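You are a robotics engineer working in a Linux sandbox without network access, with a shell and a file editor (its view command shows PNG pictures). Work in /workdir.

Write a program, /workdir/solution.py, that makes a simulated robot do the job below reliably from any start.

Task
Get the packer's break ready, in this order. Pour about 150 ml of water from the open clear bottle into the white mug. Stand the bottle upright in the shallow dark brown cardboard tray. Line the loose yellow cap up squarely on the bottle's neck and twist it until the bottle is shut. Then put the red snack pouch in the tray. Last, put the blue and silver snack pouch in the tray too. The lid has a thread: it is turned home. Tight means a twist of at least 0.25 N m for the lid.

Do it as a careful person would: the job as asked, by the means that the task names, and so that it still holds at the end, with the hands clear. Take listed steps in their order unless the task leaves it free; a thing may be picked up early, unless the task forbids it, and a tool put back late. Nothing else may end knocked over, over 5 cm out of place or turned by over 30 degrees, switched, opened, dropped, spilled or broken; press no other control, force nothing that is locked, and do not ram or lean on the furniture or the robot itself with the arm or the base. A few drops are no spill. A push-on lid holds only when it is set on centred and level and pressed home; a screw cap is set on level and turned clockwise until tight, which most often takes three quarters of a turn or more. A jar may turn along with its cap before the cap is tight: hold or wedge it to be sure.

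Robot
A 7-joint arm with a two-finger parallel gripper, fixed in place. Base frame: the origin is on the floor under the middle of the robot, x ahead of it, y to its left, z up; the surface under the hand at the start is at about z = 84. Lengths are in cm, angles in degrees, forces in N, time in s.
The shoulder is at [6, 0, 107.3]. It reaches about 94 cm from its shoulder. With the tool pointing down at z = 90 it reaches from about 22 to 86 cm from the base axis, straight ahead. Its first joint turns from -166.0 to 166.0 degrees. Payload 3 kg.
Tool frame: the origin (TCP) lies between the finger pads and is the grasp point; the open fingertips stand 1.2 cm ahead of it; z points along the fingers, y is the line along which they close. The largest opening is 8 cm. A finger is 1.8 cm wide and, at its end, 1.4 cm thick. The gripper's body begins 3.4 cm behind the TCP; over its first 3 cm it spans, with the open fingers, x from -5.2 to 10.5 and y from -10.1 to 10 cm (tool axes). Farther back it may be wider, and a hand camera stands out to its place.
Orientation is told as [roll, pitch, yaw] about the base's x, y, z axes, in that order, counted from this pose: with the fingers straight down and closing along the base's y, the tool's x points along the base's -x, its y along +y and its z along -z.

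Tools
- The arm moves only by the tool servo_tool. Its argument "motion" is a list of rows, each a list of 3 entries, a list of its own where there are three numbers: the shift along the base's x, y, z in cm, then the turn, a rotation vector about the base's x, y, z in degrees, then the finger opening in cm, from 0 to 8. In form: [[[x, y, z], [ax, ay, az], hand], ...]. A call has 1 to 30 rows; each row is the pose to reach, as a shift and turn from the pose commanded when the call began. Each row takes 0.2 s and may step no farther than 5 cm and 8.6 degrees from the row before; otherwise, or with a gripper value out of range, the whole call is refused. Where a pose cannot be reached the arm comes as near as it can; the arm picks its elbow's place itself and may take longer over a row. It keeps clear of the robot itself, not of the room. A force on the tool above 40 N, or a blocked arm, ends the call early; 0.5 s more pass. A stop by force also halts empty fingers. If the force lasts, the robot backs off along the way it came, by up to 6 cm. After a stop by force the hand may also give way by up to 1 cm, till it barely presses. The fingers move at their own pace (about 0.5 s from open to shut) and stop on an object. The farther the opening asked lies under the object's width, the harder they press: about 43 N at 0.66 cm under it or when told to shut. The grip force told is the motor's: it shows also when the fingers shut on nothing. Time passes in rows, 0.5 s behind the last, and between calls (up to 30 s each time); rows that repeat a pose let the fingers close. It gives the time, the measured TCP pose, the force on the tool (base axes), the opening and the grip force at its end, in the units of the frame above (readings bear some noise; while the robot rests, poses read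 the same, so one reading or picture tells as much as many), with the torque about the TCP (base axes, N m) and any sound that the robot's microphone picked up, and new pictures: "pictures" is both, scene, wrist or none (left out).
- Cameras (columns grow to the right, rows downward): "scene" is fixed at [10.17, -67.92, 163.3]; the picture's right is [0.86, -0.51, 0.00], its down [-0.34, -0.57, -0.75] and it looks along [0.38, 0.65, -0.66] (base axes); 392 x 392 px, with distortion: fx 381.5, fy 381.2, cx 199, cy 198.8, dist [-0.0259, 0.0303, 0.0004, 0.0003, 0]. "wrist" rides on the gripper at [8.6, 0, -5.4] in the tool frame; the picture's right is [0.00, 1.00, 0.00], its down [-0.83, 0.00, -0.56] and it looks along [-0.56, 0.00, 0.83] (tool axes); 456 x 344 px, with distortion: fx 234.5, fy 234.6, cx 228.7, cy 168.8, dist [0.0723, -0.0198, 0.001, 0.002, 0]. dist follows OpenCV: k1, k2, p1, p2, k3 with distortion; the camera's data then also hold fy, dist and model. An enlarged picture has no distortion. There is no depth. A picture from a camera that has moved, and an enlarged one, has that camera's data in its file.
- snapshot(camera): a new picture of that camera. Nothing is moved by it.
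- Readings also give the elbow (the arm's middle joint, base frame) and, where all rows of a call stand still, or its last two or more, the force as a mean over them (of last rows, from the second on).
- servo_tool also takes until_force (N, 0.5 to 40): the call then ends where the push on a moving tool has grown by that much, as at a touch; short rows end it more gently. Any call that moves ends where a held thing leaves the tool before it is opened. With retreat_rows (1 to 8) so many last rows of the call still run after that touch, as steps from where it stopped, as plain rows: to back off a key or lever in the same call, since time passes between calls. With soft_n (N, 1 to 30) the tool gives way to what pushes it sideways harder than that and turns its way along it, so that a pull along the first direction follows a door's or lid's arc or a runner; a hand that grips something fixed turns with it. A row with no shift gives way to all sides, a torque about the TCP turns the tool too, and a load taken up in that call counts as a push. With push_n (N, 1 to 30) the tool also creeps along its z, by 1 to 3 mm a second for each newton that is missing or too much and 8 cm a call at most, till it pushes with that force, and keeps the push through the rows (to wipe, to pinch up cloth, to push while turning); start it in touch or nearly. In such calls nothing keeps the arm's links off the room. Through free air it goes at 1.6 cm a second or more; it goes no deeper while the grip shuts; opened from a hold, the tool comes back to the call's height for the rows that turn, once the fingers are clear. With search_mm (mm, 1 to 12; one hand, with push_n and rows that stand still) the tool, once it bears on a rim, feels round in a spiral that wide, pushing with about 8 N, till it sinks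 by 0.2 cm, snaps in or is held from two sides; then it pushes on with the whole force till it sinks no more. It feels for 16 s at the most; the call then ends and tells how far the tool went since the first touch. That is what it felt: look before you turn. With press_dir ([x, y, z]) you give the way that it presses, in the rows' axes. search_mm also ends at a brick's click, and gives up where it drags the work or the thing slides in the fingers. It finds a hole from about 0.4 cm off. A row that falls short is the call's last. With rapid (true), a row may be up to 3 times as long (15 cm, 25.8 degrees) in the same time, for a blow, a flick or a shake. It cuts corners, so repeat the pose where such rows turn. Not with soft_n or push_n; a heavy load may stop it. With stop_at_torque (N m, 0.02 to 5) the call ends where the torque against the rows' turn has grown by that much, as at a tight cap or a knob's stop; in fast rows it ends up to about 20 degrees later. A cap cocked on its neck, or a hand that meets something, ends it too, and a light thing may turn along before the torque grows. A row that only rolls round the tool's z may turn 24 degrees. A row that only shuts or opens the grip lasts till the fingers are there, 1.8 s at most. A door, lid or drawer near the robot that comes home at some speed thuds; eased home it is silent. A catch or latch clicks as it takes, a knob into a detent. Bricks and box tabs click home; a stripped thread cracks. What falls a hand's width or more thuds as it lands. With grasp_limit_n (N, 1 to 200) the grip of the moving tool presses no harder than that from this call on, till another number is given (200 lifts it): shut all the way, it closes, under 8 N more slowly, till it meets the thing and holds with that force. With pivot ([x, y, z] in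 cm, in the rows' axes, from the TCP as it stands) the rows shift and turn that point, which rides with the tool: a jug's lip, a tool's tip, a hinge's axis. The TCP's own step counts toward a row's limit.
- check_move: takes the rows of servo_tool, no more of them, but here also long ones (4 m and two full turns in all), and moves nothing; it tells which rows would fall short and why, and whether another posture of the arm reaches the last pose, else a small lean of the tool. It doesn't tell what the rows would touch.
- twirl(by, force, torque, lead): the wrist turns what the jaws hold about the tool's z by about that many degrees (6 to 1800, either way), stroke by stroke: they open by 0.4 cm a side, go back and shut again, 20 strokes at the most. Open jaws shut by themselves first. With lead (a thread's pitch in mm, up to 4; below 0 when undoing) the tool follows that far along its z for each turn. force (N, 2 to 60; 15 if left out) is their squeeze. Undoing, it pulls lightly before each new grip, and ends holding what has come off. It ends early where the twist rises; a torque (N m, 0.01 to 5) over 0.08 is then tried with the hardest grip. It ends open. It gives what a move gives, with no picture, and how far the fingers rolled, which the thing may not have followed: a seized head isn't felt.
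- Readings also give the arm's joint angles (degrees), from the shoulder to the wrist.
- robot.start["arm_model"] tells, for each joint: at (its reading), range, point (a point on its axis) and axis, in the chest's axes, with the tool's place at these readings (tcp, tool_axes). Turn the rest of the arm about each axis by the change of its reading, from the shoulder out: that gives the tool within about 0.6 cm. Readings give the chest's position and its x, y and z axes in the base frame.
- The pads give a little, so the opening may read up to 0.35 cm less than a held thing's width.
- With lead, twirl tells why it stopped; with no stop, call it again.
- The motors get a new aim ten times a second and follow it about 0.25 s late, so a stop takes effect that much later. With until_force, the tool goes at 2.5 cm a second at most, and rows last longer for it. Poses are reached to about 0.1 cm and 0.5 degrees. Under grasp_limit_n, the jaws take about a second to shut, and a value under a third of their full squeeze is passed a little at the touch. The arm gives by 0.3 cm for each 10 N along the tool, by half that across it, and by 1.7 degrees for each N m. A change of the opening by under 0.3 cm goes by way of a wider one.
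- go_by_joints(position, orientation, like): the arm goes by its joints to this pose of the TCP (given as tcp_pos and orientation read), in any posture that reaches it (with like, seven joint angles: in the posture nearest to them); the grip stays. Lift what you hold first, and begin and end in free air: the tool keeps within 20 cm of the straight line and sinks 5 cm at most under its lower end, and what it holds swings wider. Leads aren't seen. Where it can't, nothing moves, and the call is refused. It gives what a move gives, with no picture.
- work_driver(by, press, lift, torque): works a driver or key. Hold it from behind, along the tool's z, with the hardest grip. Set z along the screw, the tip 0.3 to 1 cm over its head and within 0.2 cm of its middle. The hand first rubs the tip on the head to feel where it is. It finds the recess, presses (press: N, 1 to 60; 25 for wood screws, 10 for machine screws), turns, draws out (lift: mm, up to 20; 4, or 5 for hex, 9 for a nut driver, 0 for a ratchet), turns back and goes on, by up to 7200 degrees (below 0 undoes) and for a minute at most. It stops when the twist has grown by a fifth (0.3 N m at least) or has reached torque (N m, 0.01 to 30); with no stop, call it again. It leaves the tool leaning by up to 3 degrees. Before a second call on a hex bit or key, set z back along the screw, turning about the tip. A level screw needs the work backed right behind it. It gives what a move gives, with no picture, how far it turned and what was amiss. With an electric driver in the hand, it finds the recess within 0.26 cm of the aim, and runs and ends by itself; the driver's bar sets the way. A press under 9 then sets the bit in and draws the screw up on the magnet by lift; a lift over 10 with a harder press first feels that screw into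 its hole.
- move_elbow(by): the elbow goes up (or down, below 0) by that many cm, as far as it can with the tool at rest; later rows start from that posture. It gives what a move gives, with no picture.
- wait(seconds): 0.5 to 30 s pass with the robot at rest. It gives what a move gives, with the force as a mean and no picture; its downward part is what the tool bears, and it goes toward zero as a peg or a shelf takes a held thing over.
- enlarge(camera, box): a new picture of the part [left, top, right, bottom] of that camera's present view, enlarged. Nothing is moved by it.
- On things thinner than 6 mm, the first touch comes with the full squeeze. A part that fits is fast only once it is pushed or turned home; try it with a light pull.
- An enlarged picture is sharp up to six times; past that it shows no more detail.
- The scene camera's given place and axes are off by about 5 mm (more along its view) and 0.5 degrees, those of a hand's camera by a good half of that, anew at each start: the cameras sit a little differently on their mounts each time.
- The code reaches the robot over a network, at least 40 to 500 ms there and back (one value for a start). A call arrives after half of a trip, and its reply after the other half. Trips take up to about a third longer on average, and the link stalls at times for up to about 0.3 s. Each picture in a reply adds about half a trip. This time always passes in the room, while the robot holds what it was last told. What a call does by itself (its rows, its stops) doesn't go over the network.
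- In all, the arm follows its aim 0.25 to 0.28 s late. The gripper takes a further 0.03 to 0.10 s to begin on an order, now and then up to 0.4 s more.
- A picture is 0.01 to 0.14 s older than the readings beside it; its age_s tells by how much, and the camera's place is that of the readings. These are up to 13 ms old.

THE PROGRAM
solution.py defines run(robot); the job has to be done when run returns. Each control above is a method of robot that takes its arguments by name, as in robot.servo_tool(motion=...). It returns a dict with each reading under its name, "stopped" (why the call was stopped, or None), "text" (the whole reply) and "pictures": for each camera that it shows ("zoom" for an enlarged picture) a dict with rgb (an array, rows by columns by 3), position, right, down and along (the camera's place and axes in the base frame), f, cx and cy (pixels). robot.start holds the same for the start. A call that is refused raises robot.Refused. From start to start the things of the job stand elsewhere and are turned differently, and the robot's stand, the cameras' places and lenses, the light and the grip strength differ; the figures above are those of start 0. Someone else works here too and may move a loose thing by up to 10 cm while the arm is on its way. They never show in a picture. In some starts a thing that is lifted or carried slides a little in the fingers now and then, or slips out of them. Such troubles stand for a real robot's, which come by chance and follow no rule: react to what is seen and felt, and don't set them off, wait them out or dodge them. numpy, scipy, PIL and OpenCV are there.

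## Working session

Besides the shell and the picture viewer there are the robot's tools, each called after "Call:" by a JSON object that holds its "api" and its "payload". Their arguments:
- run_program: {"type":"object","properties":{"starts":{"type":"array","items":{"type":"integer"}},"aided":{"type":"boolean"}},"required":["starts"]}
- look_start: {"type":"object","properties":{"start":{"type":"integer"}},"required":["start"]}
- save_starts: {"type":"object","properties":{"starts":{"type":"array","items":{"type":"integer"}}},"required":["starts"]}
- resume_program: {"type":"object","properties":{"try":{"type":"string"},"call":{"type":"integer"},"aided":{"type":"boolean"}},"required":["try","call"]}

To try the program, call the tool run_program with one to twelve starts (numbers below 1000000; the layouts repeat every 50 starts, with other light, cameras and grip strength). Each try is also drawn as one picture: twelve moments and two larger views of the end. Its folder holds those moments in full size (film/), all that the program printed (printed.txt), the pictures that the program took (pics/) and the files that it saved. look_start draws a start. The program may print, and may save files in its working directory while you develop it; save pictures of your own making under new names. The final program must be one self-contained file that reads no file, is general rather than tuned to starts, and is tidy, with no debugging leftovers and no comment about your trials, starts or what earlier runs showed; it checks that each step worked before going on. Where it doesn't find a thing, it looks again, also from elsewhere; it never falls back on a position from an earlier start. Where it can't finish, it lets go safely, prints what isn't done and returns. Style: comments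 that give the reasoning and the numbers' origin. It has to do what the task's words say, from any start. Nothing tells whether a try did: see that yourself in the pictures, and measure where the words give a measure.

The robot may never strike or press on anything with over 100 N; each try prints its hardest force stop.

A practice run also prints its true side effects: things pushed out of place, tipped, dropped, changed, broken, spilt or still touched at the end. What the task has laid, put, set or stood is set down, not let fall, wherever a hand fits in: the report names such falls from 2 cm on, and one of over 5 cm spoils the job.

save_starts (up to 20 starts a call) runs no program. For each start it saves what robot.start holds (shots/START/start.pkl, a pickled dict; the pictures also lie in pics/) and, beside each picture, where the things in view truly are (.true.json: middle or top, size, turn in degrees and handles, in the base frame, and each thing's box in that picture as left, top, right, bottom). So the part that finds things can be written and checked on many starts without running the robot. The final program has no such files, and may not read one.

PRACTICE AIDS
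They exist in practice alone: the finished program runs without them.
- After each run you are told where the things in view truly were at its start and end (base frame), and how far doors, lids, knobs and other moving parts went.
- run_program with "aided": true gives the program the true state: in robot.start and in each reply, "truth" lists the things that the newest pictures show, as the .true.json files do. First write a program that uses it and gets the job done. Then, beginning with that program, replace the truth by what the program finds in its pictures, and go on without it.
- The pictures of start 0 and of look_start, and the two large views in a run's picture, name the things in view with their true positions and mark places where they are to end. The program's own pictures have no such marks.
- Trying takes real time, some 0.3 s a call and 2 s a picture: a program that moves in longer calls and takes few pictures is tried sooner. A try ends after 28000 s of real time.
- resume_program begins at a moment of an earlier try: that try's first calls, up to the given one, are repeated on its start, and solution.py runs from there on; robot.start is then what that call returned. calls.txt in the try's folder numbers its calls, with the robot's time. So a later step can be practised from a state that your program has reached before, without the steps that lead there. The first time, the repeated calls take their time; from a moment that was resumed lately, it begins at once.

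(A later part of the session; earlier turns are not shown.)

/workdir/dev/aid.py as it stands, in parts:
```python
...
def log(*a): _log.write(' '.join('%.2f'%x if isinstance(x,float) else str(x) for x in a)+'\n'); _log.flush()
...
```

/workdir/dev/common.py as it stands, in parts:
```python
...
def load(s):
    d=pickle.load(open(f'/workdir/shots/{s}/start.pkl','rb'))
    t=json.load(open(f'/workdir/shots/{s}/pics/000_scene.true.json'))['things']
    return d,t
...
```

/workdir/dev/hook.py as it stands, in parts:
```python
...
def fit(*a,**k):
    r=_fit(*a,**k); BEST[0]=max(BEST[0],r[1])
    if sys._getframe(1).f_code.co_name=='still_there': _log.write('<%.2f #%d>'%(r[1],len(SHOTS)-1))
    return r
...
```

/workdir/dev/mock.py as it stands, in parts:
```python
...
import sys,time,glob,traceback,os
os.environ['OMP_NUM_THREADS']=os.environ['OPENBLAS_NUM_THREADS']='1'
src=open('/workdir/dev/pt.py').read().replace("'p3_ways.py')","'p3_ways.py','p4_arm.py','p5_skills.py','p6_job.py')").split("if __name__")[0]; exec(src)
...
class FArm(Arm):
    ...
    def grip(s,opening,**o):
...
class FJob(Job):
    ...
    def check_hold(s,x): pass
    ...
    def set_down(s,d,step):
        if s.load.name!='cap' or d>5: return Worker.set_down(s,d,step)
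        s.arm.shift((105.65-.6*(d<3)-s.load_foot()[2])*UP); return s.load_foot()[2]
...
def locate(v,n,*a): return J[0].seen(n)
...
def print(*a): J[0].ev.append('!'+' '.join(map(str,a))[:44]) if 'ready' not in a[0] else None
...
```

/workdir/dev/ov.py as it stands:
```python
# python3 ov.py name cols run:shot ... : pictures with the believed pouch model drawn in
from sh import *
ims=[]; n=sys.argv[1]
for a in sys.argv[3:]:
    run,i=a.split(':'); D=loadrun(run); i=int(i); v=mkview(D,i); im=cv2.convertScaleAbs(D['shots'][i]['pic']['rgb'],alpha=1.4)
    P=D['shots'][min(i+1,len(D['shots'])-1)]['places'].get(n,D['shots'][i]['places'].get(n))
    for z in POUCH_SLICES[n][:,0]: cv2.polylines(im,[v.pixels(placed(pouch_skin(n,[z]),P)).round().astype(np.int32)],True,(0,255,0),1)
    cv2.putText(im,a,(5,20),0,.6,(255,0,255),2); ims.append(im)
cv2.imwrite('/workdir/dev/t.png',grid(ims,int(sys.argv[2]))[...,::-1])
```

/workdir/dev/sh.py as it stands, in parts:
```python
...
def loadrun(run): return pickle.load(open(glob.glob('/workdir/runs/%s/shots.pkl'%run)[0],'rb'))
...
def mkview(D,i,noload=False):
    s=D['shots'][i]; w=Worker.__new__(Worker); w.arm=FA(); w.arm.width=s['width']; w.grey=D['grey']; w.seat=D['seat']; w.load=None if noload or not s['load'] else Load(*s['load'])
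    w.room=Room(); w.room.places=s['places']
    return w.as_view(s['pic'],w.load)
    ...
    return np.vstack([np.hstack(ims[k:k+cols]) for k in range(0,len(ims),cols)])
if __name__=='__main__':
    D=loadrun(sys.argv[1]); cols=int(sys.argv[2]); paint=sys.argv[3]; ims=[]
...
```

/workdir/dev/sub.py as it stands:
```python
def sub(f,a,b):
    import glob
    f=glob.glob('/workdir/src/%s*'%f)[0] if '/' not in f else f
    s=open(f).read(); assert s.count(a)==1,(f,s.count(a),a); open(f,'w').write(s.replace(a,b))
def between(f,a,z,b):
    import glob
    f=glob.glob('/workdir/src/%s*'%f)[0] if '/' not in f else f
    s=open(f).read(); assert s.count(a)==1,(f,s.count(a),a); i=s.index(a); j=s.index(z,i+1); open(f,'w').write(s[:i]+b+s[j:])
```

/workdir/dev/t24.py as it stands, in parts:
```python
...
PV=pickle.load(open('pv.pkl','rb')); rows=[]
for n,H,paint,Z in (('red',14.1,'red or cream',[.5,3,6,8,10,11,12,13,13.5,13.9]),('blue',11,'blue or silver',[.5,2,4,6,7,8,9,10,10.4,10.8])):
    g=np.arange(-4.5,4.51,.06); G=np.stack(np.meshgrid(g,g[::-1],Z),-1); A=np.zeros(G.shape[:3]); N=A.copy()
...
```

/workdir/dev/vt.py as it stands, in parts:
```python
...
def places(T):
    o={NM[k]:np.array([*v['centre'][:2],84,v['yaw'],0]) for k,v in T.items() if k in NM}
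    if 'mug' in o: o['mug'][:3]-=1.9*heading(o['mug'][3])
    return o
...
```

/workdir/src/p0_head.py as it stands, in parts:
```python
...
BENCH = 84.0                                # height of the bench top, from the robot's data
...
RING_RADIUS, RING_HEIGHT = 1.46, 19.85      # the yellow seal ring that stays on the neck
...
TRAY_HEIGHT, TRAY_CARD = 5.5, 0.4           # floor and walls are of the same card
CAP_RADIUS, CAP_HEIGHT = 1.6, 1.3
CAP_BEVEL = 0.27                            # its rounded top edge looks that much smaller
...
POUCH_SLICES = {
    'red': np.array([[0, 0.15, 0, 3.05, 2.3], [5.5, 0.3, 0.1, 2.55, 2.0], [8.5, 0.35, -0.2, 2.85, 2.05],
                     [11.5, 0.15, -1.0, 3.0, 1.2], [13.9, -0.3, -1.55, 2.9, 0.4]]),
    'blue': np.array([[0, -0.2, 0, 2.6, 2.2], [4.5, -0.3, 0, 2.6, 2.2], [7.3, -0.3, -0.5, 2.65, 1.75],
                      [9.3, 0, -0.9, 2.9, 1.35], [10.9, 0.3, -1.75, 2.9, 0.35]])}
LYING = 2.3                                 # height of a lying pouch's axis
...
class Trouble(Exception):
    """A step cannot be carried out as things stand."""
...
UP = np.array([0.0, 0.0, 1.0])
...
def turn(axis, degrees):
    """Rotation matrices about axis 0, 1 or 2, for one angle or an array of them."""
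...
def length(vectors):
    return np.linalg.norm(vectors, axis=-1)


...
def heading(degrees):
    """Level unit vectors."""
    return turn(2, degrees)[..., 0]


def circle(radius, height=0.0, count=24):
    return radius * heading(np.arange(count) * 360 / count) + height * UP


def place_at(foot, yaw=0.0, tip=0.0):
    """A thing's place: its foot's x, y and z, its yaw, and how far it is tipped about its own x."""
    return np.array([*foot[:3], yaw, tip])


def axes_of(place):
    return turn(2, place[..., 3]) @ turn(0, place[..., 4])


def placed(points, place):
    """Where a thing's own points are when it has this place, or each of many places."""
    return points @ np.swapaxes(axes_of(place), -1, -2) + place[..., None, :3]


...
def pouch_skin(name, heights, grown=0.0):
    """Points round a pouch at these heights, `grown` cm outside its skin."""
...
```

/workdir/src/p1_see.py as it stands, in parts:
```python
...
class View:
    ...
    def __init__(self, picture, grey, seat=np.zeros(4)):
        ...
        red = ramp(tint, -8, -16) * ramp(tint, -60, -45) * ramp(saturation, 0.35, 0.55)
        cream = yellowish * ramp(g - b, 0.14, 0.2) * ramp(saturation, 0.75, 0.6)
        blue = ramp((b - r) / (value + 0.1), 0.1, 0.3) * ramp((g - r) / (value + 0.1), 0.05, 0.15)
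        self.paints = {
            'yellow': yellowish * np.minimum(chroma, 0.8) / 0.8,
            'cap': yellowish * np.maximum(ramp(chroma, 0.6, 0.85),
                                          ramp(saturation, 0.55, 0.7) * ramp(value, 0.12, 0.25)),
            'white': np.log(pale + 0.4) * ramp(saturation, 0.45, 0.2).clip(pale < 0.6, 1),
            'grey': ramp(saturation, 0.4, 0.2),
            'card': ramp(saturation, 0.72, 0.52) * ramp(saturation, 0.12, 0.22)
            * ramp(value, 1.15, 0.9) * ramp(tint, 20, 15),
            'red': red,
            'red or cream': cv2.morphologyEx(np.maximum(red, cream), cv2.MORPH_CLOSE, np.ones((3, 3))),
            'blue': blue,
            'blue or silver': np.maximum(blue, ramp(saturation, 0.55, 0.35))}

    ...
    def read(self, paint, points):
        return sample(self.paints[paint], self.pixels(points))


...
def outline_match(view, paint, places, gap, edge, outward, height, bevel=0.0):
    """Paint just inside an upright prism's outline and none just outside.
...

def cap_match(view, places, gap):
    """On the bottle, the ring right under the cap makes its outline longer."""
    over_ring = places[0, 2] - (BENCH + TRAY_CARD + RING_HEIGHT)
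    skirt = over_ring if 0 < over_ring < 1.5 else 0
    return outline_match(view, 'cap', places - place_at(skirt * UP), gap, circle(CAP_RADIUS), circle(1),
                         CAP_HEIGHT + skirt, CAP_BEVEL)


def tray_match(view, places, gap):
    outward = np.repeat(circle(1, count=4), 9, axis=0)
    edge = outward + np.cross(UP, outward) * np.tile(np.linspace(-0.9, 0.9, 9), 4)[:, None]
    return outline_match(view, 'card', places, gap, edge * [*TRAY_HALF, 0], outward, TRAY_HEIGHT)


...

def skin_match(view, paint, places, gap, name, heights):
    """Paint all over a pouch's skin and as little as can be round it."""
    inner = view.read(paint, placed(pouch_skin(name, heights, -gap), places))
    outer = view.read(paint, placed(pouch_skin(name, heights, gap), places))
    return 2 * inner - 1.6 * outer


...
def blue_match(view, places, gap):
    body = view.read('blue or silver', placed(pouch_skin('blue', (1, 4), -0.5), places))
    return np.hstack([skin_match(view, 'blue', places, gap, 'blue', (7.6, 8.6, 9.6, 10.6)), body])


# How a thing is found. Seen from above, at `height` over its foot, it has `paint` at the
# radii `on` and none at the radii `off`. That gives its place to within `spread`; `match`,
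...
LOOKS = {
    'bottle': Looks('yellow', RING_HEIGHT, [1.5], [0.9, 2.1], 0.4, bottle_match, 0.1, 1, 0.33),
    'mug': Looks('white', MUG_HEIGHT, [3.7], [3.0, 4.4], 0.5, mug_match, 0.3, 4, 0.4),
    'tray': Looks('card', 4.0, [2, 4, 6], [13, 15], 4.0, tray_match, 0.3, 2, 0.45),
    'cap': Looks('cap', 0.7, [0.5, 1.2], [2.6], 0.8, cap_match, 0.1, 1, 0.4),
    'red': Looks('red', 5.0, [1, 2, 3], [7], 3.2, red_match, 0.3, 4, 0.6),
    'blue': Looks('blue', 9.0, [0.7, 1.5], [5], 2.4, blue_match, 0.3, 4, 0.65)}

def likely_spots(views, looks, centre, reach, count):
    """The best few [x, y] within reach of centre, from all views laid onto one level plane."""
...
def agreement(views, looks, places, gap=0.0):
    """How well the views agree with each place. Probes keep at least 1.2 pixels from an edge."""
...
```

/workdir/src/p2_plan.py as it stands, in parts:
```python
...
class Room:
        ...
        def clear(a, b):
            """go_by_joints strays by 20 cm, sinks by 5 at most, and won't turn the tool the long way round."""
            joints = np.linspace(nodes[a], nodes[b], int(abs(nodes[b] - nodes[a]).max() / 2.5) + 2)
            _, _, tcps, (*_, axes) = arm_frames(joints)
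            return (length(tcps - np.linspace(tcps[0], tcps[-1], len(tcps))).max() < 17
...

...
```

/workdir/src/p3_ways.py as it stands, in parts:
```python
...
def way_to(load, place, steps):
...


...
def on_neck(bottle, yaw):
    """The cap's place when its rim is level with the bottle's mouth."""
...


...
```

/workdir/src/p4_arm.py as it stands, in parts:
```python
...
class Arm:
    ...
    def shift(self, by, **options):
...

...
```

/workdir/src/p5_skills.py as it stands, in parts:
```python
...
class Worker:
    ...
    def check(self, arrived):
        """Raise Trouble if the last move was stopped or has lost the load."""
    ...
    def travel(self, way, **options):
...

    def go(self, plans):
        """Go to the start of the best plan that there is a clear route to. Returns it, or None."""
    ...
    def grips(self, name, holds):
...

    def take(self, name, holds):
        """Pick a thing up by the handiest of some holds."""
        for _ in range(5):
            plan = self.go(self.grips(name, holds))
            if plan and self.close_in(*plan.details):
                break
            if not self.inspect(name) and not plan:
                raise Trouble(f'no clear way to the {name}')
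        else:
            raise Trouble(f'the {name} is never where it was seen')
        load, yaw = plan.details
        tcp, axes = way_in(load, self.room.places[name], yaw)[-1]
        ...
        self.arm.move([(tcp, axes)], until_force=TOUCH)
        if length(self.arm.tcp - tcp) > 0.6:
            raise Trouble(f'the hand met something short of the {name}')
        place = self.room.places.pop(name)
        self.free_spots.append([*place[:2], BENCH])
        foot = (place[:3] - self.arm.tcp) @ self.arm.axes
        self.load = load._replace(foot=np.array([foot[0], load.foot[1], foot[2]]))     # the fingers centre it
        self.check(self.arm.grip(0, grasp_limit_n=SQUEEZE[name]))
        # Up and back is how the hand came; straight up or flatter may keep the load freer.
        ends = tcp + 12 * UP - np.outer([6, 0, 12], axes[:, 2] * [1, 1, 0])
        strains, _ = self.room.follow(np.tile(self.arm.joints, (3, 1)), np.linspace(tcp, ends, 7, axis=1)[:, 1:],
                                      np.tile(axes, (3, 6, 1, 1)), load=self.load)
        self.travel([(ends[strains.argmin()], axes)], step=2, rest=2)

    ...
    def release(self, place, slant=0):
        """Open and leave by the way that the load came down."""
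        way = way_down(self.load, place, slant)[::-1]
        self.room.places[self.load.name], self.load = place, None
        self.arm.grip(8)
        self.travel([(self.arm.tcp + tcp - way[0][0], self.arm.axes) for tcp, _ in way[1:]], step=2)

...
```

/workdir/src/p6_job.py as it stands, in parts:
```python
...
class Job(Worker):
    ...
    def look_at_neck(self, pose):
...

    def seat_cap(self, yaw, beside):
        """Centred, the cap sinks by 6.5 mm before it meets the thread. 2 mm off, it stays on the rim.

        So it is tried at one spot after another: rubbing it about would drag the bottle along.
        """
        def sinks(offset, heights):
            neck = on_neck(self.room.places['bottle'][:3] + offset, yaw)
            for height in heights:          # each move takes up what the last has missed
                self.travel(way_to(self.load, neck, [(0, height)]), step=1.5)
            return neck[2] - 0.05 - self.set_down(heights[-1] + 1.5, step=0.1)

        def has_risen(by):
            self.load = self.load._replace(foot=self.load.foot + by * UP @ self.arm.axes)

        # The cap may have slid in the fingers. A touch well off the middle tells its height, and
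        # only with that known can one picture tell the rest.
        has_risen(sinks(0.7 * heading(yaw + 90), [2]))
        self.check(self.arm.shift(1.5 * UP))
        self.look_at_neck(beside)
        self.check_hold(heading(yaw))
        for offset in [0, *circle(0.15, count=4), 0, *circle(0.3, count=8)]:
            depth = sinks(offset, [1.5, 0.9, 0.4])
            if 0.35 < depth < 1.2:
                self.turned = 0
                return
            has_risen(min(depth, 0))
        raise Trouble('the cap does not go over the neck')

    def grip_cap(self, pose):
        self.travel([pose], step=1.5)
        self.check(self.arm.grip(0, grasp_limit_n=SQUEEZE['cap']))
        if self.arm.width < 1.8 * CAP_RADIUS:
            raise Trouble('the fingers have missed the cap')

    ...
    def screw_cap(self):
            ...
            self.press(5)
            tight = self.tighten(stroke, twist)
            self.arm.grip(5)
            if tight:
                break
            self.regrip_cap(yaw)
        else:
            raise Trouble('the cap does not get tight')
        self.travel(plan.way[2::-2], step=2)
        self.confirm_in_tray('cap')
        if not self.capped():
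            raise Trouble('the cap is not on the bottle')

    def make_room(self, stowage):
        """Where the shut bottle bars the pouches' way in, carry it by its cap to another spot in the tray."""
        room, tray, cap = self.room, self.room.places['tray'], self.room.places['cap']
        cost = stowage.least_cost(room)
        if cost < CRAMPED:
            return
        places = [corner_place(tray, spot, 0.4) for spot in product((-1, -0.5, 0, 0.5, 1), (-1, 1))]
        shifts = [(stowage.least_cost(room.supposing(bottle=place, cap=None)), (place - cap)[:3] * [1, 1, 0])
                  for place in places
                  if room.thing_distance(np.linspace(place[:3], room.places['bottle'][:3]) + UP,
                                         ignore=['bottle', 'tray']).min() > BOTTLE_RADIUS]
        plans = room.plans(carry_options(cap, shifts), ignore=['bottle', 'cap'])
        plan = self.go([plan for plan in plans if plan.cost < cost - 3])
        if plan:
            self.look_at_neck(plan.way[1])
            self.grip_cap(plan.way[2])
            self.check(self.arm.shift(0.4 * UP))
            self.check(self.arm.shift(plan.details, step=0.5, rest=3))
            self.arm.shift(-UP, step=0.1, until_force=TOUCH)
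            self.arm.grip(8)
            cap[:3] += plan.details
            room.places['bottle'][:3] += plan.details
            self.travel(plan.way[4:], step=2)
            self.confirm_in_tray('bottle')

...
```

```bash
cd /workdir/dev; cat > e.py <<'E'
from sub import *
between('p1','def cap_match','def tray_match','''def cap_match(view, places, gap):
    """On the bottle, the ring right under the cap makes its yellow outline longer."""
    over_ring = places[0, 2] - (BENCH + TRAY_CARD + RING_HEIGHT)
    skirt = over_ring if 0 < over_ring < 1.5 else 0
    shape = circle(CAP_RADIUS, count=40), circle(1, count=40)
    colour = outline_match(view, 'cap', places - place_at(skirt * UP), gap, *shape, CAP_HEIGHT + skirt, CAP_BEVEL)
    if length(view.position - places[0, :3]) > 16:
        return colour
    # So close, the hand's shadow drowns the colour in noise, but a step in brightness remains.
    return (colour + np.tanh(4 * abs(outline_match(view, 'shade', places, gap, *shape, CAP_HEIGHT, CAP_BEVEL)))) / 2


''')
sub('p1',"""            'grey': ramp""","""            'shade': np.log(r + 0.05),
            'grey': ramp""")
sub('p1','cap_match, 0.1, 1, 0.4','cap_match, 0.07, 1, 0.4')
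between('p6','    def seat_cap','    def grip_cap','''    def touch_neck(self, yaw, offset, heights):
        """Set the cap down this far [ahead, aside] of the neck's middle. Returns how deep it gets."""
        neck = on_neck(self.room.places['bottle'][:3] + turn(2, yaw) @ [*offset, 0], yaw)
        for height in heights:              # each move takes up what the last has missed
            self.travel(way_to(self.load, neck, [(0, height)]), step=1.5)
        return neck[2] - 0.05 - self.set_down(heights[-1] + 1.5, step=0.1)

    def seat_cap(self, yaw, beside):
        """Centred, the cap sinks by 6.5 mm before it meets the thread. 1.5 mm off, it stays on the rim.

        So it is tried at one spot after another: rubbing it about would drag the bottle along.
        """
        # The camera errs more ahead than aside.
        spots = sorted(0.13 * np.array(list(product(range(-3, 4), (0, 1, -1)))), key=lambda s: length(s * [1, 1.6]))
        for _ in range(4):
            # The cap may have slid in the fingers. A touch well off the middle tells its height,
            # and only with that known can one picture tell the rest.
            risen = self.touch_neck(yaw, (0, 0.7), [2])
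            self.load = self.load._replace(foot=self.load.foot + risen * UP @ self.arm.axes)
            self.check(self.arm.shift(1.5 * UP))
            self.look_at_neck(beside)
            self.check_hold(heading(yaw))
            for number, spot in enumerate(spots):
                depth = self.touch_neck(yaw, spot, [0.8, 0.35] if number else [1.5, 0.8, 0.35])
                if 0.28 < depth < 1:
                    self.turned = 0
                    return
                if abs(depth) > 0.15:       # neither rim nor thread: it has slid again
                    break
        raise Trouble('the cap does not go over the neck')

''')
sub('p5','''        for _ in range(5):
            plan = self.go(self.grips(name, holds))''','''        self.arm.opening = 8.0
        for _ in range(5):
            plan = self.go(self.grips(name, holds))''')
sub('p6','''        self.travel(plan.way[2::-2], step=2)''','''        self.arm.grip(8)
        self.travel(plan.way[2::-2], step=2)''')
sub('p5','''        self.arm.opening = 8.0
''','')
sub('p6','''            cap[:3] += plan.details
            room.places['bottle'][:3] += plan.details
''','''            for name in ('cap', 'bottle'):
                room.places[name][:3] += plan.details
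''')
sub('./lg.py','1.90','1.85')
E
python3 e.py; python3 - <<'E'
from sh import *
out=pickle.load(open('cv.pkl','rb')); S=np.linspace(-1,1,121)
print([(e['run'][9:],round(float(S[agreement([mkview(e['D'],0,True)],LOOKS['cap'],np.array([place_at(e['T']-.65*UP+s*e['h']) for s in S])).argmax()]),2)) for e in out[9:]])
E
grep -n -A12 "STOP 421" ../runs/023_start127/log.txt | grep -v " go(" | cut -c1-140;  grep -B4 "did not meet" ../runs/023_start127/log.txt | cut -c1-140
```

```text
[('1', 0.28), ('31', 0.03), ('8', 0.1), ('9', -0.08), ('109', 0.1), ('119', -0.1), ('121', 0.12), ('127', 0.08), ('127', 0.07), ('132', -0.03), ('136', 0.02)]
68:   STOP 421.40 [25.75 40.37 92.4 ] stopped in row 25: the held thing left the tool; the commanded pose is now the measured one
70-<tra 0.76 #35>  431 inspect(tray) -> False [79.01 40.85 84.    6.28  0.  ] ERR 0.21 -0.15 0 
72-<cap 0.66 #37>  442 inspect(cap) -> True [26.96 41.67 84.    0.    0.  ] ERR -0.34 -0.03 0 
74-<bot 1.17 #39>  452 inspect(bottle) -> False [73.09 38.22 84.4   0.    0.  ] ERR 0.19 -0.08 0 
76-<0.65 #40>  461   still_there(cap) -> True [27.27 41.75 84.    0.    0.  ] ERR -0.03 0.05 0 
77-  465   still_there(cap) -> True [27.27 41.75 84.    0.    0.  ] ERR -0.03 0.05 0 
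78-  467   still_there(cap) -> True [27.27 41.75 84.    0.    0.  ] ERR -0.03 0.05 0 
79-PRINT Trouble: the fingers did not meet the bench beside the cap
80-  475 let_go() -> None  
~  458   go([83]) -> Plan(0.4 (cap:180/34,-60) q[ 79   2  -6 121 -24  83 -38])  
<0.65 #40>  461   still_there(cap) -> True [27.27 41.75 84.    0.    0.  ] ERR -0.03 0.05 0 
  465   still_there(cap) -> True [27.27 41.75 84.    0.    0.  ] ERR -0.03 0.05 0 
  467   still_there(cap) -> True [27.27 41.75 84.    0.    0.  ] ERR -0.03 0.05 0 
PRINT Trouble: the fingers did not meet the bench beside the capTraceback (most recent call last):
  File "/workdir/dev/e.py", line 63, in <module>
    sub('./lg.py','1.90','1.85')
    ~~~^^^^^^^^^^^^^^^^^^^^^^^^^
  File "/workdir/dev/sub.py", line 4, in sub
    s=open(f).read(); assert s.count(a)==1,(f,s.count(a),a); open(f,'w').write(s.replace(a,b))
                             ^^^^^^^^^^^^^
AssertionError: ('./lg.py', 2, '1.90')
```

```bash
cd /workdir/dev; sed -i 's/1\.90/1.85/g' lg.py; cat > e.py <<'E'
from sub import *
sub('p5','''        for _ in range(5):
            plan = self.go(self.grips(name, holds))''','''        self.arm.grip(8)
        for _ in range(5):
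            plan = self.go(self.grips(name, holds))''')
sub('p6','''        self.arm.grip(8)
        self.travel(plan.way[2::-2], step=2)''','''        self.travel(plan.way[2::-2], step=2)
        self.arm.grip(8)''')
sub('p5','''        # Up and back is how the hand came; straight up or flatter may keep the load freer.
        ends = tcp + 12 * UP - np.outer([6, 0, 12],''','''        # Straight up, unless things or the arm's reach call for a slant.
        ends = tcp + 12 * UP - np.outer([0, 6, 12],''')
sub('p5','ends[strains.argmin()]','ends[np.argmin(strains + [0, 1, 2])]')
E
python3 e.py; grep -B8 "blue is not" ../runs/023_start132/log.txt | cut -c1-150; grep -B3 "blue is not" ../runs/023_start127/log.txt | cut -c1-150; awk '$2>680 && $2<712' ../runs/023_start132/calls.txt | tr '\n' ';';  awk '$2>905 && $2<922' ../runs/023_start127/calls.txt | tr '\n' ';'; grep -h "take(blue" ../runs/02[123]*/log.txt | sed 's/.*None//; s/foot.*\]//' | tr '\n' '|'; python3 ov.py blue 3 023_start127:87 023_start127:88 023_start127:91 023_start127:98 023_start127:99 023_start132:72
```

```text
  671  make_room(<<run_path>.Stowage object at 0x7f2ab9988fc0>) -> None  
~  684   go([87]) -> Plan(1.7 (blue:-90/20,0) q[-40  48  13  47   7  73 -54])  
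<1.04 #70><1.16 #70>  685   still_there(blue) -> True [ 77.7  -39.23  84.   108.3    0.  ] ERR -0.10 0.17 -2 
<1.00 #71><1.11 #71>  689   still_there(blue) -> True [ 77.68 -39.25  84.   108.86   0.  ] ERR -0.12 0.15 -2 
<0.97 #72><1.01 #72>  691   still_there(blue) -> True [ 77.68 -39.25  84.   108.19   0.  ] ERR -0.12 0.15 -2 
  699  take(blue,[85]) -> None w6.01 sq10 foot[ 73.69 -40.7   96.04] blue[73.8, -40.8, 101.6] y111 t0 
   SOUND 703.40 heard thud
~   POSTURE 703.40 [  3.   9. -16.  86. -10.  70.  41.] [ -1.  10. -14.  87.  -9.  67.  35.] the held thing left the tool; the commanded pose is now t
PRINT Trouble: the blue is not in the fingers
  914  take(blue,[56]) -> None w5.95 sq11 foot[67.13 -4.94 96.  ] blue[67.0, -3.1, 101.5] y18 t0 
~   SOUND 919.20 heard thud
~   POSTURE 919.20 [  25.   23.   13.   87.  -43.   51. -111.] [  26.   23.   13.   86.  -43.   52. -110.] the held thing left the tool; the commanded
PRINT Trouble: the blue is not in the fingers
309 682.7 s go_by_joints;310 683.9 s servo_tool;311 685.2 s servo_tool;312 685.4 s snapshot;313 687.5 s servo_tool;314 689.3 s servo_tool;315 689.5 s snapshot;316 691.4 s servo_tool;317 691.6 s snapshot;318 693.9 s servo_tool;319 696.3 s servo_tool;320 698.8 s servo_tool;321 703.4 s go_by_joints;322 704.3 s servo_tool;323 705.9 s servo_tool;324 707.0 s servo_tool;325 711.4 s go_by_joints;444 906.5 s servo_tool;445 906.9 s snapshot;446 909.4 s servo_tool;447 911.4 s servo_tool;448 914.1 s servo_tool;449 917.0 s go_by_joints;450 919.2 s go_by_joints;451 920.3 s servo_tool;452 921.8 s servo_tool; w4.63 sq10  y173 t3 | w6.00 sq12  y49 t0 | w6.08 sq11  y60 t0 | w4.67 sq11  y-161 t2 | w6.08 sq11  y-85 t0 | w5.98 sq11  y134 t1 | w5.93 sq11  y169 t0 | w5.97 sq13  y54 t0 | w6.00 sq10  y23 t0 | w6.07 sq10  y27 t1 | w4.86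 sq10  y-166 t2 | w6.05 sq9  y-114 t0 | w5.95 sq11  y18 t0 | w5.99 sq10  y-157 t86 | w6.01 sq10  y111 t0 | w6.00 sq9  y-156 t99 | w6.00 sq10  y-20 t1 |
```

View /workdir/dev/t.png

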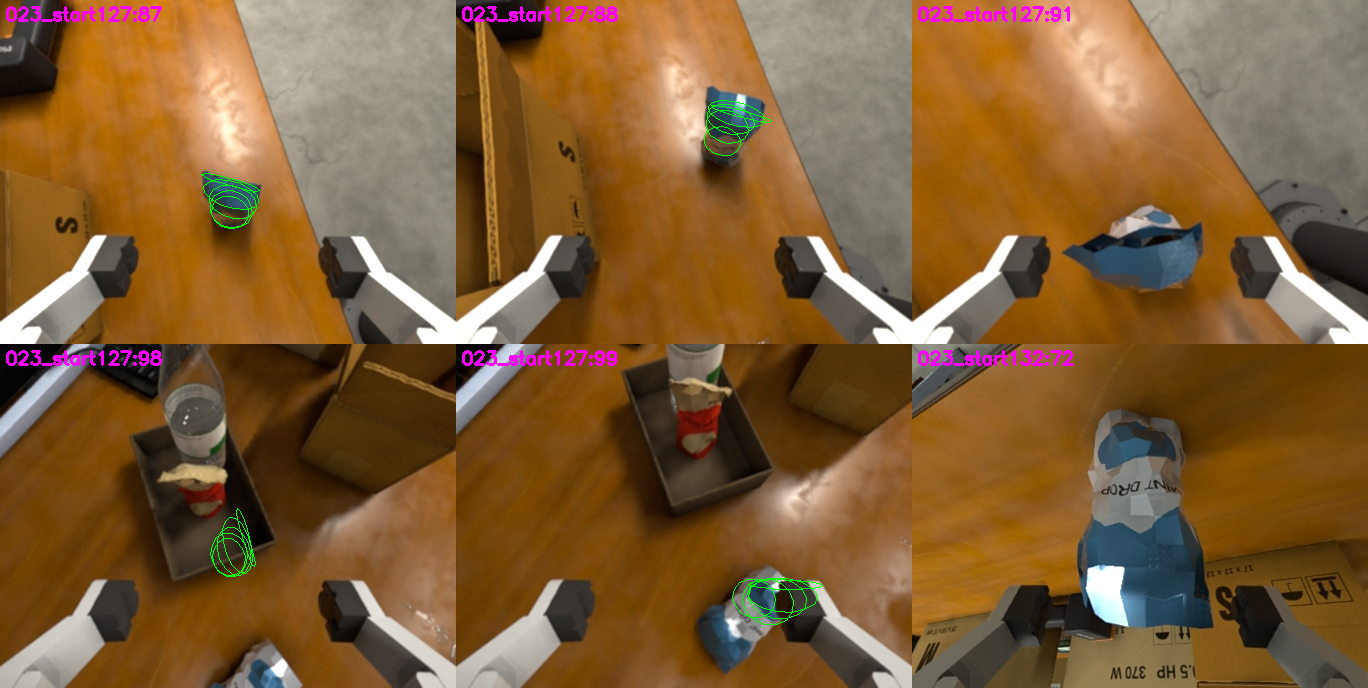

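```bash
cd /workdir/dev; cat > t27.py <<'E'
import os; os.environ['OMP_NUM_THREADS']=os.environ['OPENBLAS_NUM_THREADS']='1'
from sh import *
import time
PV=pickle.load(open('pv.pkl','rb')); n=sys.argv[1]; H=dict(red=14.1,blue=11)[n]
def sil(view,paint,places,gap,name,heights):
    skin=placed(pouch_skin(name,heights),places); axis=axes_of(places)[...,2]
    sight=skin.mean(1)-view.position; aside=np.cross(sight,axis+1e-6); aside/=length(aside)[:,None]; along=np.cross(aside,sight/length(sight)[:,None])
    seen=(skin-view.position); seen=seen/(seen@sight[:,:,None])
    D=circle(1,count=12)[:,:2]@np.stack([aside,along],1)
    reach=seen@np.swapaxes(D,1,2); k=len(heights)
    rings=reach[...,::6].reshape(len(places),k,14,2).argmax(2)+14*np.arange(k)[:,None]
    idx=np.hstack([reach.argmax(1),rings.reshape(len(places),-1)]); out=np.hstack([D,np.tile(D[:,::6],(1,k,1))])
    edge=np.take_along_axis(skin,idx[...,None],1)
    return view.read(paint,edge-gap*out)-view.read(paint,edge+gap*out)
def inner(view,paint,places,hs,g=-.6): return view.read(paint,placed(pouch_skin(n,hs,g),places))
RED2=np.array([[0,.15,0,3.05,2.3],[5.5,.3,.1,2.55,2.0],[8.5,.35,-.2,2.85,2.05],[11.5,.15,-1.1,3.0,1.1],[12.3,-.1,-1.35,2.9,.8],[13.2,-1.5,-1.5,1.7,.6],[14,-2.7,-2.0,.4,.2]])
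V={'red0':red_match,'blue0':blue_match,
 'red1':red_match,
 'red2':lambda v,p,g:np.hstack([sil(v,'red or cream',p,g,n,(0.2,2,4,5.5,7,8.5,10,11.5,12.3,13.2,13.8)),inner(v,'red',p,(1,7))[:,::2]]),
 'blue1':lambda v,p,g:np.hstack([blue_match(v,p,g),skin_match(v,'blue or silver',p,g,n,(.3,2,4))]),
 'blue2':lambda v,p,g:np.hstack([sil(v,'blue or silver',p,g,n,(0.2,1.5,3,4.5,6,7.3,9.3,10.8)),sil(v,'blue',p,g,n,(7.3,8.3,9.3,10.1,10.8)),inner(v,'blue',p,(8,10))[:,::2]]),
 'blue3':lambda v,p,g:np.hstack([sil(v,'blue or silver',p,g,n,(0.2,1.5,3,4.5,6,7.3,9.3,10.8)),blue_match(v,p,g)[:,::2]])}
if __name__=='__main__':
 for var in sys.argv[2:]:
  if var in('red1','red2'): POUCH_SLICES['red']=RED2
  L=LOOKS[n]._replace(match=V[var]); R=[]; t0=time.time(); rng=np.random.default_rng(0); bad=[]
  for e in PV:
    if e['n']!=n or e['kind']!='inspect': continue
    views=[mkview(e['D'],k) for k in (0,1)]; c=np.array(e['T']['centre']); fl=84.4 if e['old'][2]==84.4 else 84.; F=[]
    for spot in likely_spots(views,L,np.array([*e['old'][:2],fl]),13,2):
        for k,tip in product(range(4),(0,90,-90)):
            g=place_at([*spot,fl+LYING*bool(tip)],90*k,tip); g[:2]-=L.height*axes_of(g)[:2,2]; F.append(fit(views,L,g))
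    def err(p): return [*(placed(H/2*UP[None],p)[0]-c)[:2],(p[3]-e['T']['yaw']+180)%360-180]
    ok=lambda p: length(err(p)[:2])<1.5 and abs(err(p)[2])<30 and bool(p[4])==(e['T']['tilt']>45)
    G=max([f for f in F if ok(f[0])]+[(None,-1)],key=itemgetter(1)); B=max([f[1] for f in F if not ok(f[0])]+[-1])
    if G[1]<B+.02: bad.append((e['run'][1:3]+e['run'][9:],e['i'],round(float(G[1]),2),round(float(B),2)))
    if G[0] is not None: R.append([length(err(G[0])[:2]),err(G[0])[2],G[1],(G[1]-B)/G[1]])
  R=np.array(R); print(var,len(R),'pos',np.percentile(R[:,0],[50,90,100]),'yaw',np.percentile(R[:,1],[0,10,50,90,100]).round(),'score',np.percentile(R[:,2],[0,10,50]),'margin',np.percentile(R[:,3],[0,10,50]),bad,'%.0fs'%(time.time()-t0))
E
python3 t27.py red red0 red1 red2 > m1.txt 2>&1 & python3 t27.py blue blue0 blue1 blue2 blue3; wait; cat m1.txt; cat m3.txt | grep '!\|\[' | cut -c1-260
```

```text
blue0 47 pos [0.15 0.46 0.86] yaw [-5. -4. -1.  7. 17.] score [0.53 0.91 1.14] margin [-0.46  0.02  0.17] [('229', 84, 1.09, 1.07), ('23127', 88, 1.02, 1.07), ('23127', 99, 0.79, 1.16), ('23127', 102, 0.53, 0.67)] 70s
blue1 47 pos [0.21 0.56 0.69] yaw [-5. -4.  1.  6. 19.] score [0.54 0.83 1.  ] margin [-0.43  0.07  0.19] [('23127', 99, 0.79, 1.04), ('23127', 102, 0.54, 0.76)] 121s
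blue2 47 pos [0.2  0.59 1.32] yaw [-9. -7. -4.  7. 23.] score [0.37 0.57 0.68] margin [-0.09  0.18  0.27] [('23127', 102, 0.37, 0.4)] 158s
blue3 47 pos [0.13 0.5  0.65] yaw [-12.  -8.  -3.   4.  14.] score [0.52 0.76 0.91] margin [-0.16  0.11  0.24] [('2231', 60, 0.68, 0.68), ('23127', 99, 0.76, 0.84), ('23127', 102, 0.52, 0.61)] 100s
red0 55 pos [0.2  0.34 0.39] yaw [-12.  -8.  -3.   2.  11.] score [0.72 0.74 0.8 ] margin [0.06 0.1  0.23] [('1930', 42, -1.0, 0.55)] 185s
red1 56 pos [0.2  0.34 0.57] yaw [-14.  -9.  -4.   0.   6.] score [0.75 0.76 0.81] margin [0.13 0.18 0.26] [] 186s
red2 55 pos [0.15 0.28 0.4 ] yaw [-8. -6. -1.  3.  5.] score [0.44 0.47 0.54] margin [0.15 0.22 0.34] [('1930', 42, -1.0, 0.27)] 131s
 0 mug t0 1 8 t0 2 t12 s11 t10 s8 h39 38s [tighten>turn_cap:MISS 0.4#0]
 3 mug t0 0 8 t0 1 !Trouble: no spot in the tray can be reached t19 s18 !Trouble: no spot in the tray can be reached !Trouble: no spot in the tray can be reached !Trouble: no spot in the tray can be reached !Trouble: no spot in the tray  h63 136s
 9 blue t0 1 12 t0 3 t22 s20 t24 s23 h36 36s [confirm_in_tray>inspect:clutter 0.4#11] [inspect>go:clutter 0.4#11]
13 bottle t0 1 11 t0 2 t20 s19 t6 put_ 22 t21 s8 h38 44s [stow>take:clutter -1.0#32]
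18 cap t0 1 11 t0 2 make NONE0 t25 s24 t15 s5 h29 78s [stow>take:clutter 0.1#26]
20 cap t0 1 12 t1 3 t22 s21 t26 s22 h39 64s [tighten>turn_cap:MISS 1.3#0] [tighten>turn_cap:joint -0.0#3] [screw_cap>tighten:MISS 1.6#0] [screw_cap>tighten:joint -0.0#3] [screw_cap:joint -0.0#3]
22 bottle t3 1 7 t1 1 t12 s11 t21 s17 h29 107s [stow>set_down:tray -0.0#27]
31 cap t0 1 6 t0 0 t11 s11 t10 s8 h35 69s [take>close_in:MISS 6.0#0]
33 tray t0 1 12 t0 3 make 12 t15 s11 t7 s6 h42 70s [confirm_in_tray>inspect:clutter 0.7#15]
35 mug t1 1 19 t0 11 t11 s9 t11 s9 h40 56s [screw_cap>tighten:MISS 0.7#0]
36 red t1 0 12 t0 2 make NONE0 t31 put_ 28 t27 s14 t12 s10 h46 118s [take>close_in:clutter -0.1#4] [stow>take:clutter -0.2#4]
39 red t0 1 9 t0 2 t16 s13 t18 s9 h30 109s [tighten>turn_cap:joint -0.0#3] [screw_cap>tighten:MISS 0.5#0] [screw_cap>tighten:joint -0.0#3] [screw_cap:joint -0.0#3] [stow>take:mug 0.4#1]
```

```bash
cd /workdir/dev; cat > e.py <<'E'
from sub import *
sub('p0','''[11.5, 0.15, -1.0, 3.0, 1.2], [13.9, -0.3, -1.55, 2.9, 0.4]]),''','''[11.5, 0.15, -1.1, 3.0, 1.1], [12.3, -0.1, -1.35, 2.9, 0.8], [14, -2.7, -1.9, 0.5, 0.3]]),''')
sub('p0','[10.9, 0.3, -1.75, 2.9, 0.35]','[10.9, 0.25, -1.8, 2.9, 0.35]')
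between('p1','def skin_match','# How a thing is found','''def silhouette_match(view, paint, places, gap, name, heights):
    """Paint just inside the outline of some slices of a pouch, and none just outside.

    The outline runs through both sides of each slice and the farthest points in twelve directions.
    """
    skin, count = placed(pouch_skin(name, heights), places), len(heights)
    sight = skin.mean(1) - view.position
    aside = np.cross(sight, axes_of(places)[..., 2])
    across = np.stack([aside, np.cross(aside, sight)], axis=1)
    outward = circle(1, count=12)[:, :2] @ (across / length(across)[..., None])
    rays = skin - view.position
    reach = rays / (rays @ sight[..., None]) @ np.swapaxes(outward, 1, 2)
    sides = reach[..., ::6].reshape(len(places), count, -1, 2)
    sides = sides.argmax(2) + sides.shape[2] * np.arange(count)[:, None]
    edge = np.take_along_axis(skin, np.hstack([reach.argmax(1), sides.reshape(len(places), -1)])[..., None], 1)
    outward = np.hstack([outward] + [outward[:, ::6]] * count)
    return view.read(paint, edge - gap * outward) - view.read(paint, edge + gap * outward)


def red_match(view, places, gap):
    return np.hstack([silhouette_match(view, 'red or cream', places, gap, 'red', np.linspace(0.3, 13.8, 10)),
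                      view.read('red', placed(pouch_skin('red', (1, 7), -0.6)[::2], places))])


def blue_match(view, places, gap):
    """Only its top is blue all over, and glare on the bench looks much like the silver."""
    return np.hstack([silhouette_match(view, 'blue or silver', places, gap, 'blue', np.linspace(0.3, 10.8, 8)),
                      silhouette_match(view, 'blue', places, gap, 'blue', np.linspace(7.4, 10.8, 5)),
                      view.read('blue', placed(pouch_skin('blue', (8, 10), -0.6)[::2], places))])


''')
sub('p1','red_match, 0.3, 4, 0.6','red_match, 0.35, 4, 0.36')
sub('p1','blue_match, 0.3, 4, 0.65','blue_match, 0.35, 4, 0.42')
E
python3 e.py; cat > vr.py <<'E'
# vision regression: python3 vr.py runglob name..  (true and false match scores of locate on stored shots)
import os; os.environ['OMP_NUM_THREADS']=os.environ['OPENBLAS_NUM_THREADS']='1'
from sh import *
import sh,re
_f=sh.fit; ALL=[]
def fit(*a): r=_f(*a); ALL.append(r); return r
sh.fit=fit
MID=dict(red=[0,0,7.05],blue=[0,0,5.5],mug=[1.9,0,0])
for n in sys.argv[2:]:
  G=[];B=[];S=[]
  for run in sorted(glob.glob('/workdir/runs/'+sys.argv[1])):
    r=run.split('/')[-1]; D=loadrun(r); tag=r[1:3]+'_'+r[9:]
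    J=[(range(15),n,place_at([31,0,84]),100)]+[((i-1,i),m,D['shots'][i]['places'][m],13) for i,m in ((int(a),b) for a,b in re.findall(r'#(\d+)>\s+\d+\s+inspect\((\w+)',open(run+'/log.txt').read()))]
    for I,m,near,reach in J:
        s=D['shots'][I[-1]]; T=s['T'].get(n)
        if m=='bottle' and s['places'].get('cap',[0,0,0])[2]>100: m='cap'; near=s['places']['cap']
        if not T or s['load'] and s['load'][0]==n or (m!=n and I[-1]%3): continue
        ALL.clear(); p=locate([mkview(D,i) for i in I],n,near if m==n else place_at([*near[:2],84]),reach if m==n else 25)
        err=lambda p:length((placed(np.array([MID.get(n,[0,0,0])]),p)[0]-T['centre'])[:2]); best=max(ALL,key=itemgetter(1))
        if m==n: (S if reach==100 else G).append((best[1],err(best[0]),abs((best[0][3]-T['yaw']+(90 if n=='tray' else 180))%(180 if n=='tray' else 360)-(90 if n=='tray' else 180))*(LOOKS[n].yaws>1),'%s#%d'%(tag,I[-1])))
        B.append((max([f[1] for f in ALL if err(f[0])>9]+[0]),'%s#%d'%(tag,I[-1])))
  f=lambda L,k,rev:' '.join('%.2f:%s'%(x[k],x[-1]) for x in sorted(L,key=itemgetter(k),reverse=rev)[:3])
  print(n,LOOKS[n].enough,'FALSE',f(B,0,True))
  for t,L in(('survey',S),('inspect',G)):
    if L: print('  ',t,len(L),'low',f(L,0,False),'| err',f(L,1,True),'| yaw',f(L,2,True))
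E
python3 vr.py '02[1-3]*' red > m1.txt 2>&1 & python3 vr.py '02[1-3]*' blue; wait; cat m1.txt
```

```text
blue 0.42 FALSE 0.36:22_31#21 0.35:22_8#14 0.30:21_7#57
   survey 14 low 0.58:23_136#14 0.59:23_127#14 0.65:21_25#14 | err 0.59:23_132#14 0.40:21_7#14 0.30:23_127#14 | yaw 7.13:23_132#14 7.06:22_8#14 5.99:22_31#14
   inspect 40 low 0.43:23_127#102 0.55:22_8#59 0.58:23_121#75 | err 2.35:23_127#102 0.83:23_127#107 0.77:22_8#59 | yaw 129.25:23_127#102 22.71:22_8#59 17.04:21_13#72
red 0.36 FALSE 0.59:21_15#66 0.57:21_7#72 0.53:23_127#27
   survey 14 low 0.50:22_9#14 0.50:23_109#14 0.50:23_132#14 | err 0.60:23_119#14 0.39:21_7#14 0.39:23_109#14 | yaw 7.36:23_132#14 7.00:21_13#14 4.18:22_9#14
   inspect 49 low 0.46:23_132#65 0.47:23_132#78 0.47:23_109#73 | err 0.43:22_31#44 0.40:22_1#47 0.36:22_31#50 | yaw 6.80:23_121#54 6.61:22_9#50 5.99:22_9#82
```

```bash
cd /workdir/dev; python3 vr.py '02[1-3]*' mug bottle > m1.txt 2>&1 & python3 vr.py '02[1-3]*' tray cap; wait; cat m1.txt
```

```text
tray 0.45 FALSE 0.83:22_31#14 0.60:23_132#78 0.55:21_7#14
   survey 14 low 0.81:22_1#14 0.82:23_109#14 0.85:21_7#14 | err 0.37:23_127#14 0.34:23_121#14 0.26:22_8#14 | yaw 0.95:23_127#14 0.45:22_31#14 0.37:21_25#14
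   inspect 91 low 0.59:23_121#77 0.63:22_8#51 0.63:22_8#61 | err 1.21:23_132#29 0.68:22_1#24 0.57:23_136#24 | yaw 1.50:23_127#123 1.42:23_136#82 1.28:23_127#93
cap 0.4 FALSE 0.37:23_127#84 0.35:23_127#93 0.33:21_15#54
   survey 3 low 0.82:23_119#14 0.86:23_127#14 0.91:21_13#14 | err 0.38:21_13#14 0.23:23_119#14 0.20:23_127#14 | yaw 0.00:21_13#14 0.00:23_119#14 0.00:23_127#14
   inspect 36 low 0.05:23_119#57 0.56:23_127#69 0.57:21_7#42 | err 18.00:23_119#57 0.37:23_127#55 0.34:23_127#37 | yaw 0.00:21_13#37 0.00:21_13#52 0.00:21_15#39
mug 0.4 FALSE 0.47:23_121#45 0.36:23_109#63 0.36:23_109#27
   survey 14 low 0.65:22_9#14 0.67:23_127#14 0.68:21_13#14 | err 0.51:21_7#14 0.32:23_132#14 0.32:23_136#14 | yaw 3.97:21_7#14 2.23:21_15#14 1.88:23_132#14
   inspect 19 low 0.51:22_9#19 0.55:23_127#19 0.56:21_15#19 | err 3.68:21_25#19 3.66:21_25#21 3.20:21_15#19 | yaw 178.00:21_25#21 169.81:21_25#19 130.84:21_15#19
bottle 0.33 FALSE 0.34:23_109#45 0.27:22_31#54 0.27:21_13#54
   survey 14 low 0.43:21_13#14 0.45:23_127#14 0.46:22_9#14 | err 0.30:21_7#14 0.24:23_136#14 0.20:23_127#14 | yaw 0.00:21_13#14 0.00:21_15#14 0.00:21_25#14
   inspect 19 low 1.11:21_7#25 1.15:23_132#32 1.17:23_127#39 | err 0.28:22_1#27 0.20:23_127#39 0.18:21_7#25 | yaw 0.00:21_13#25 0.00:21_13#39 0.00:21_15#25
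```

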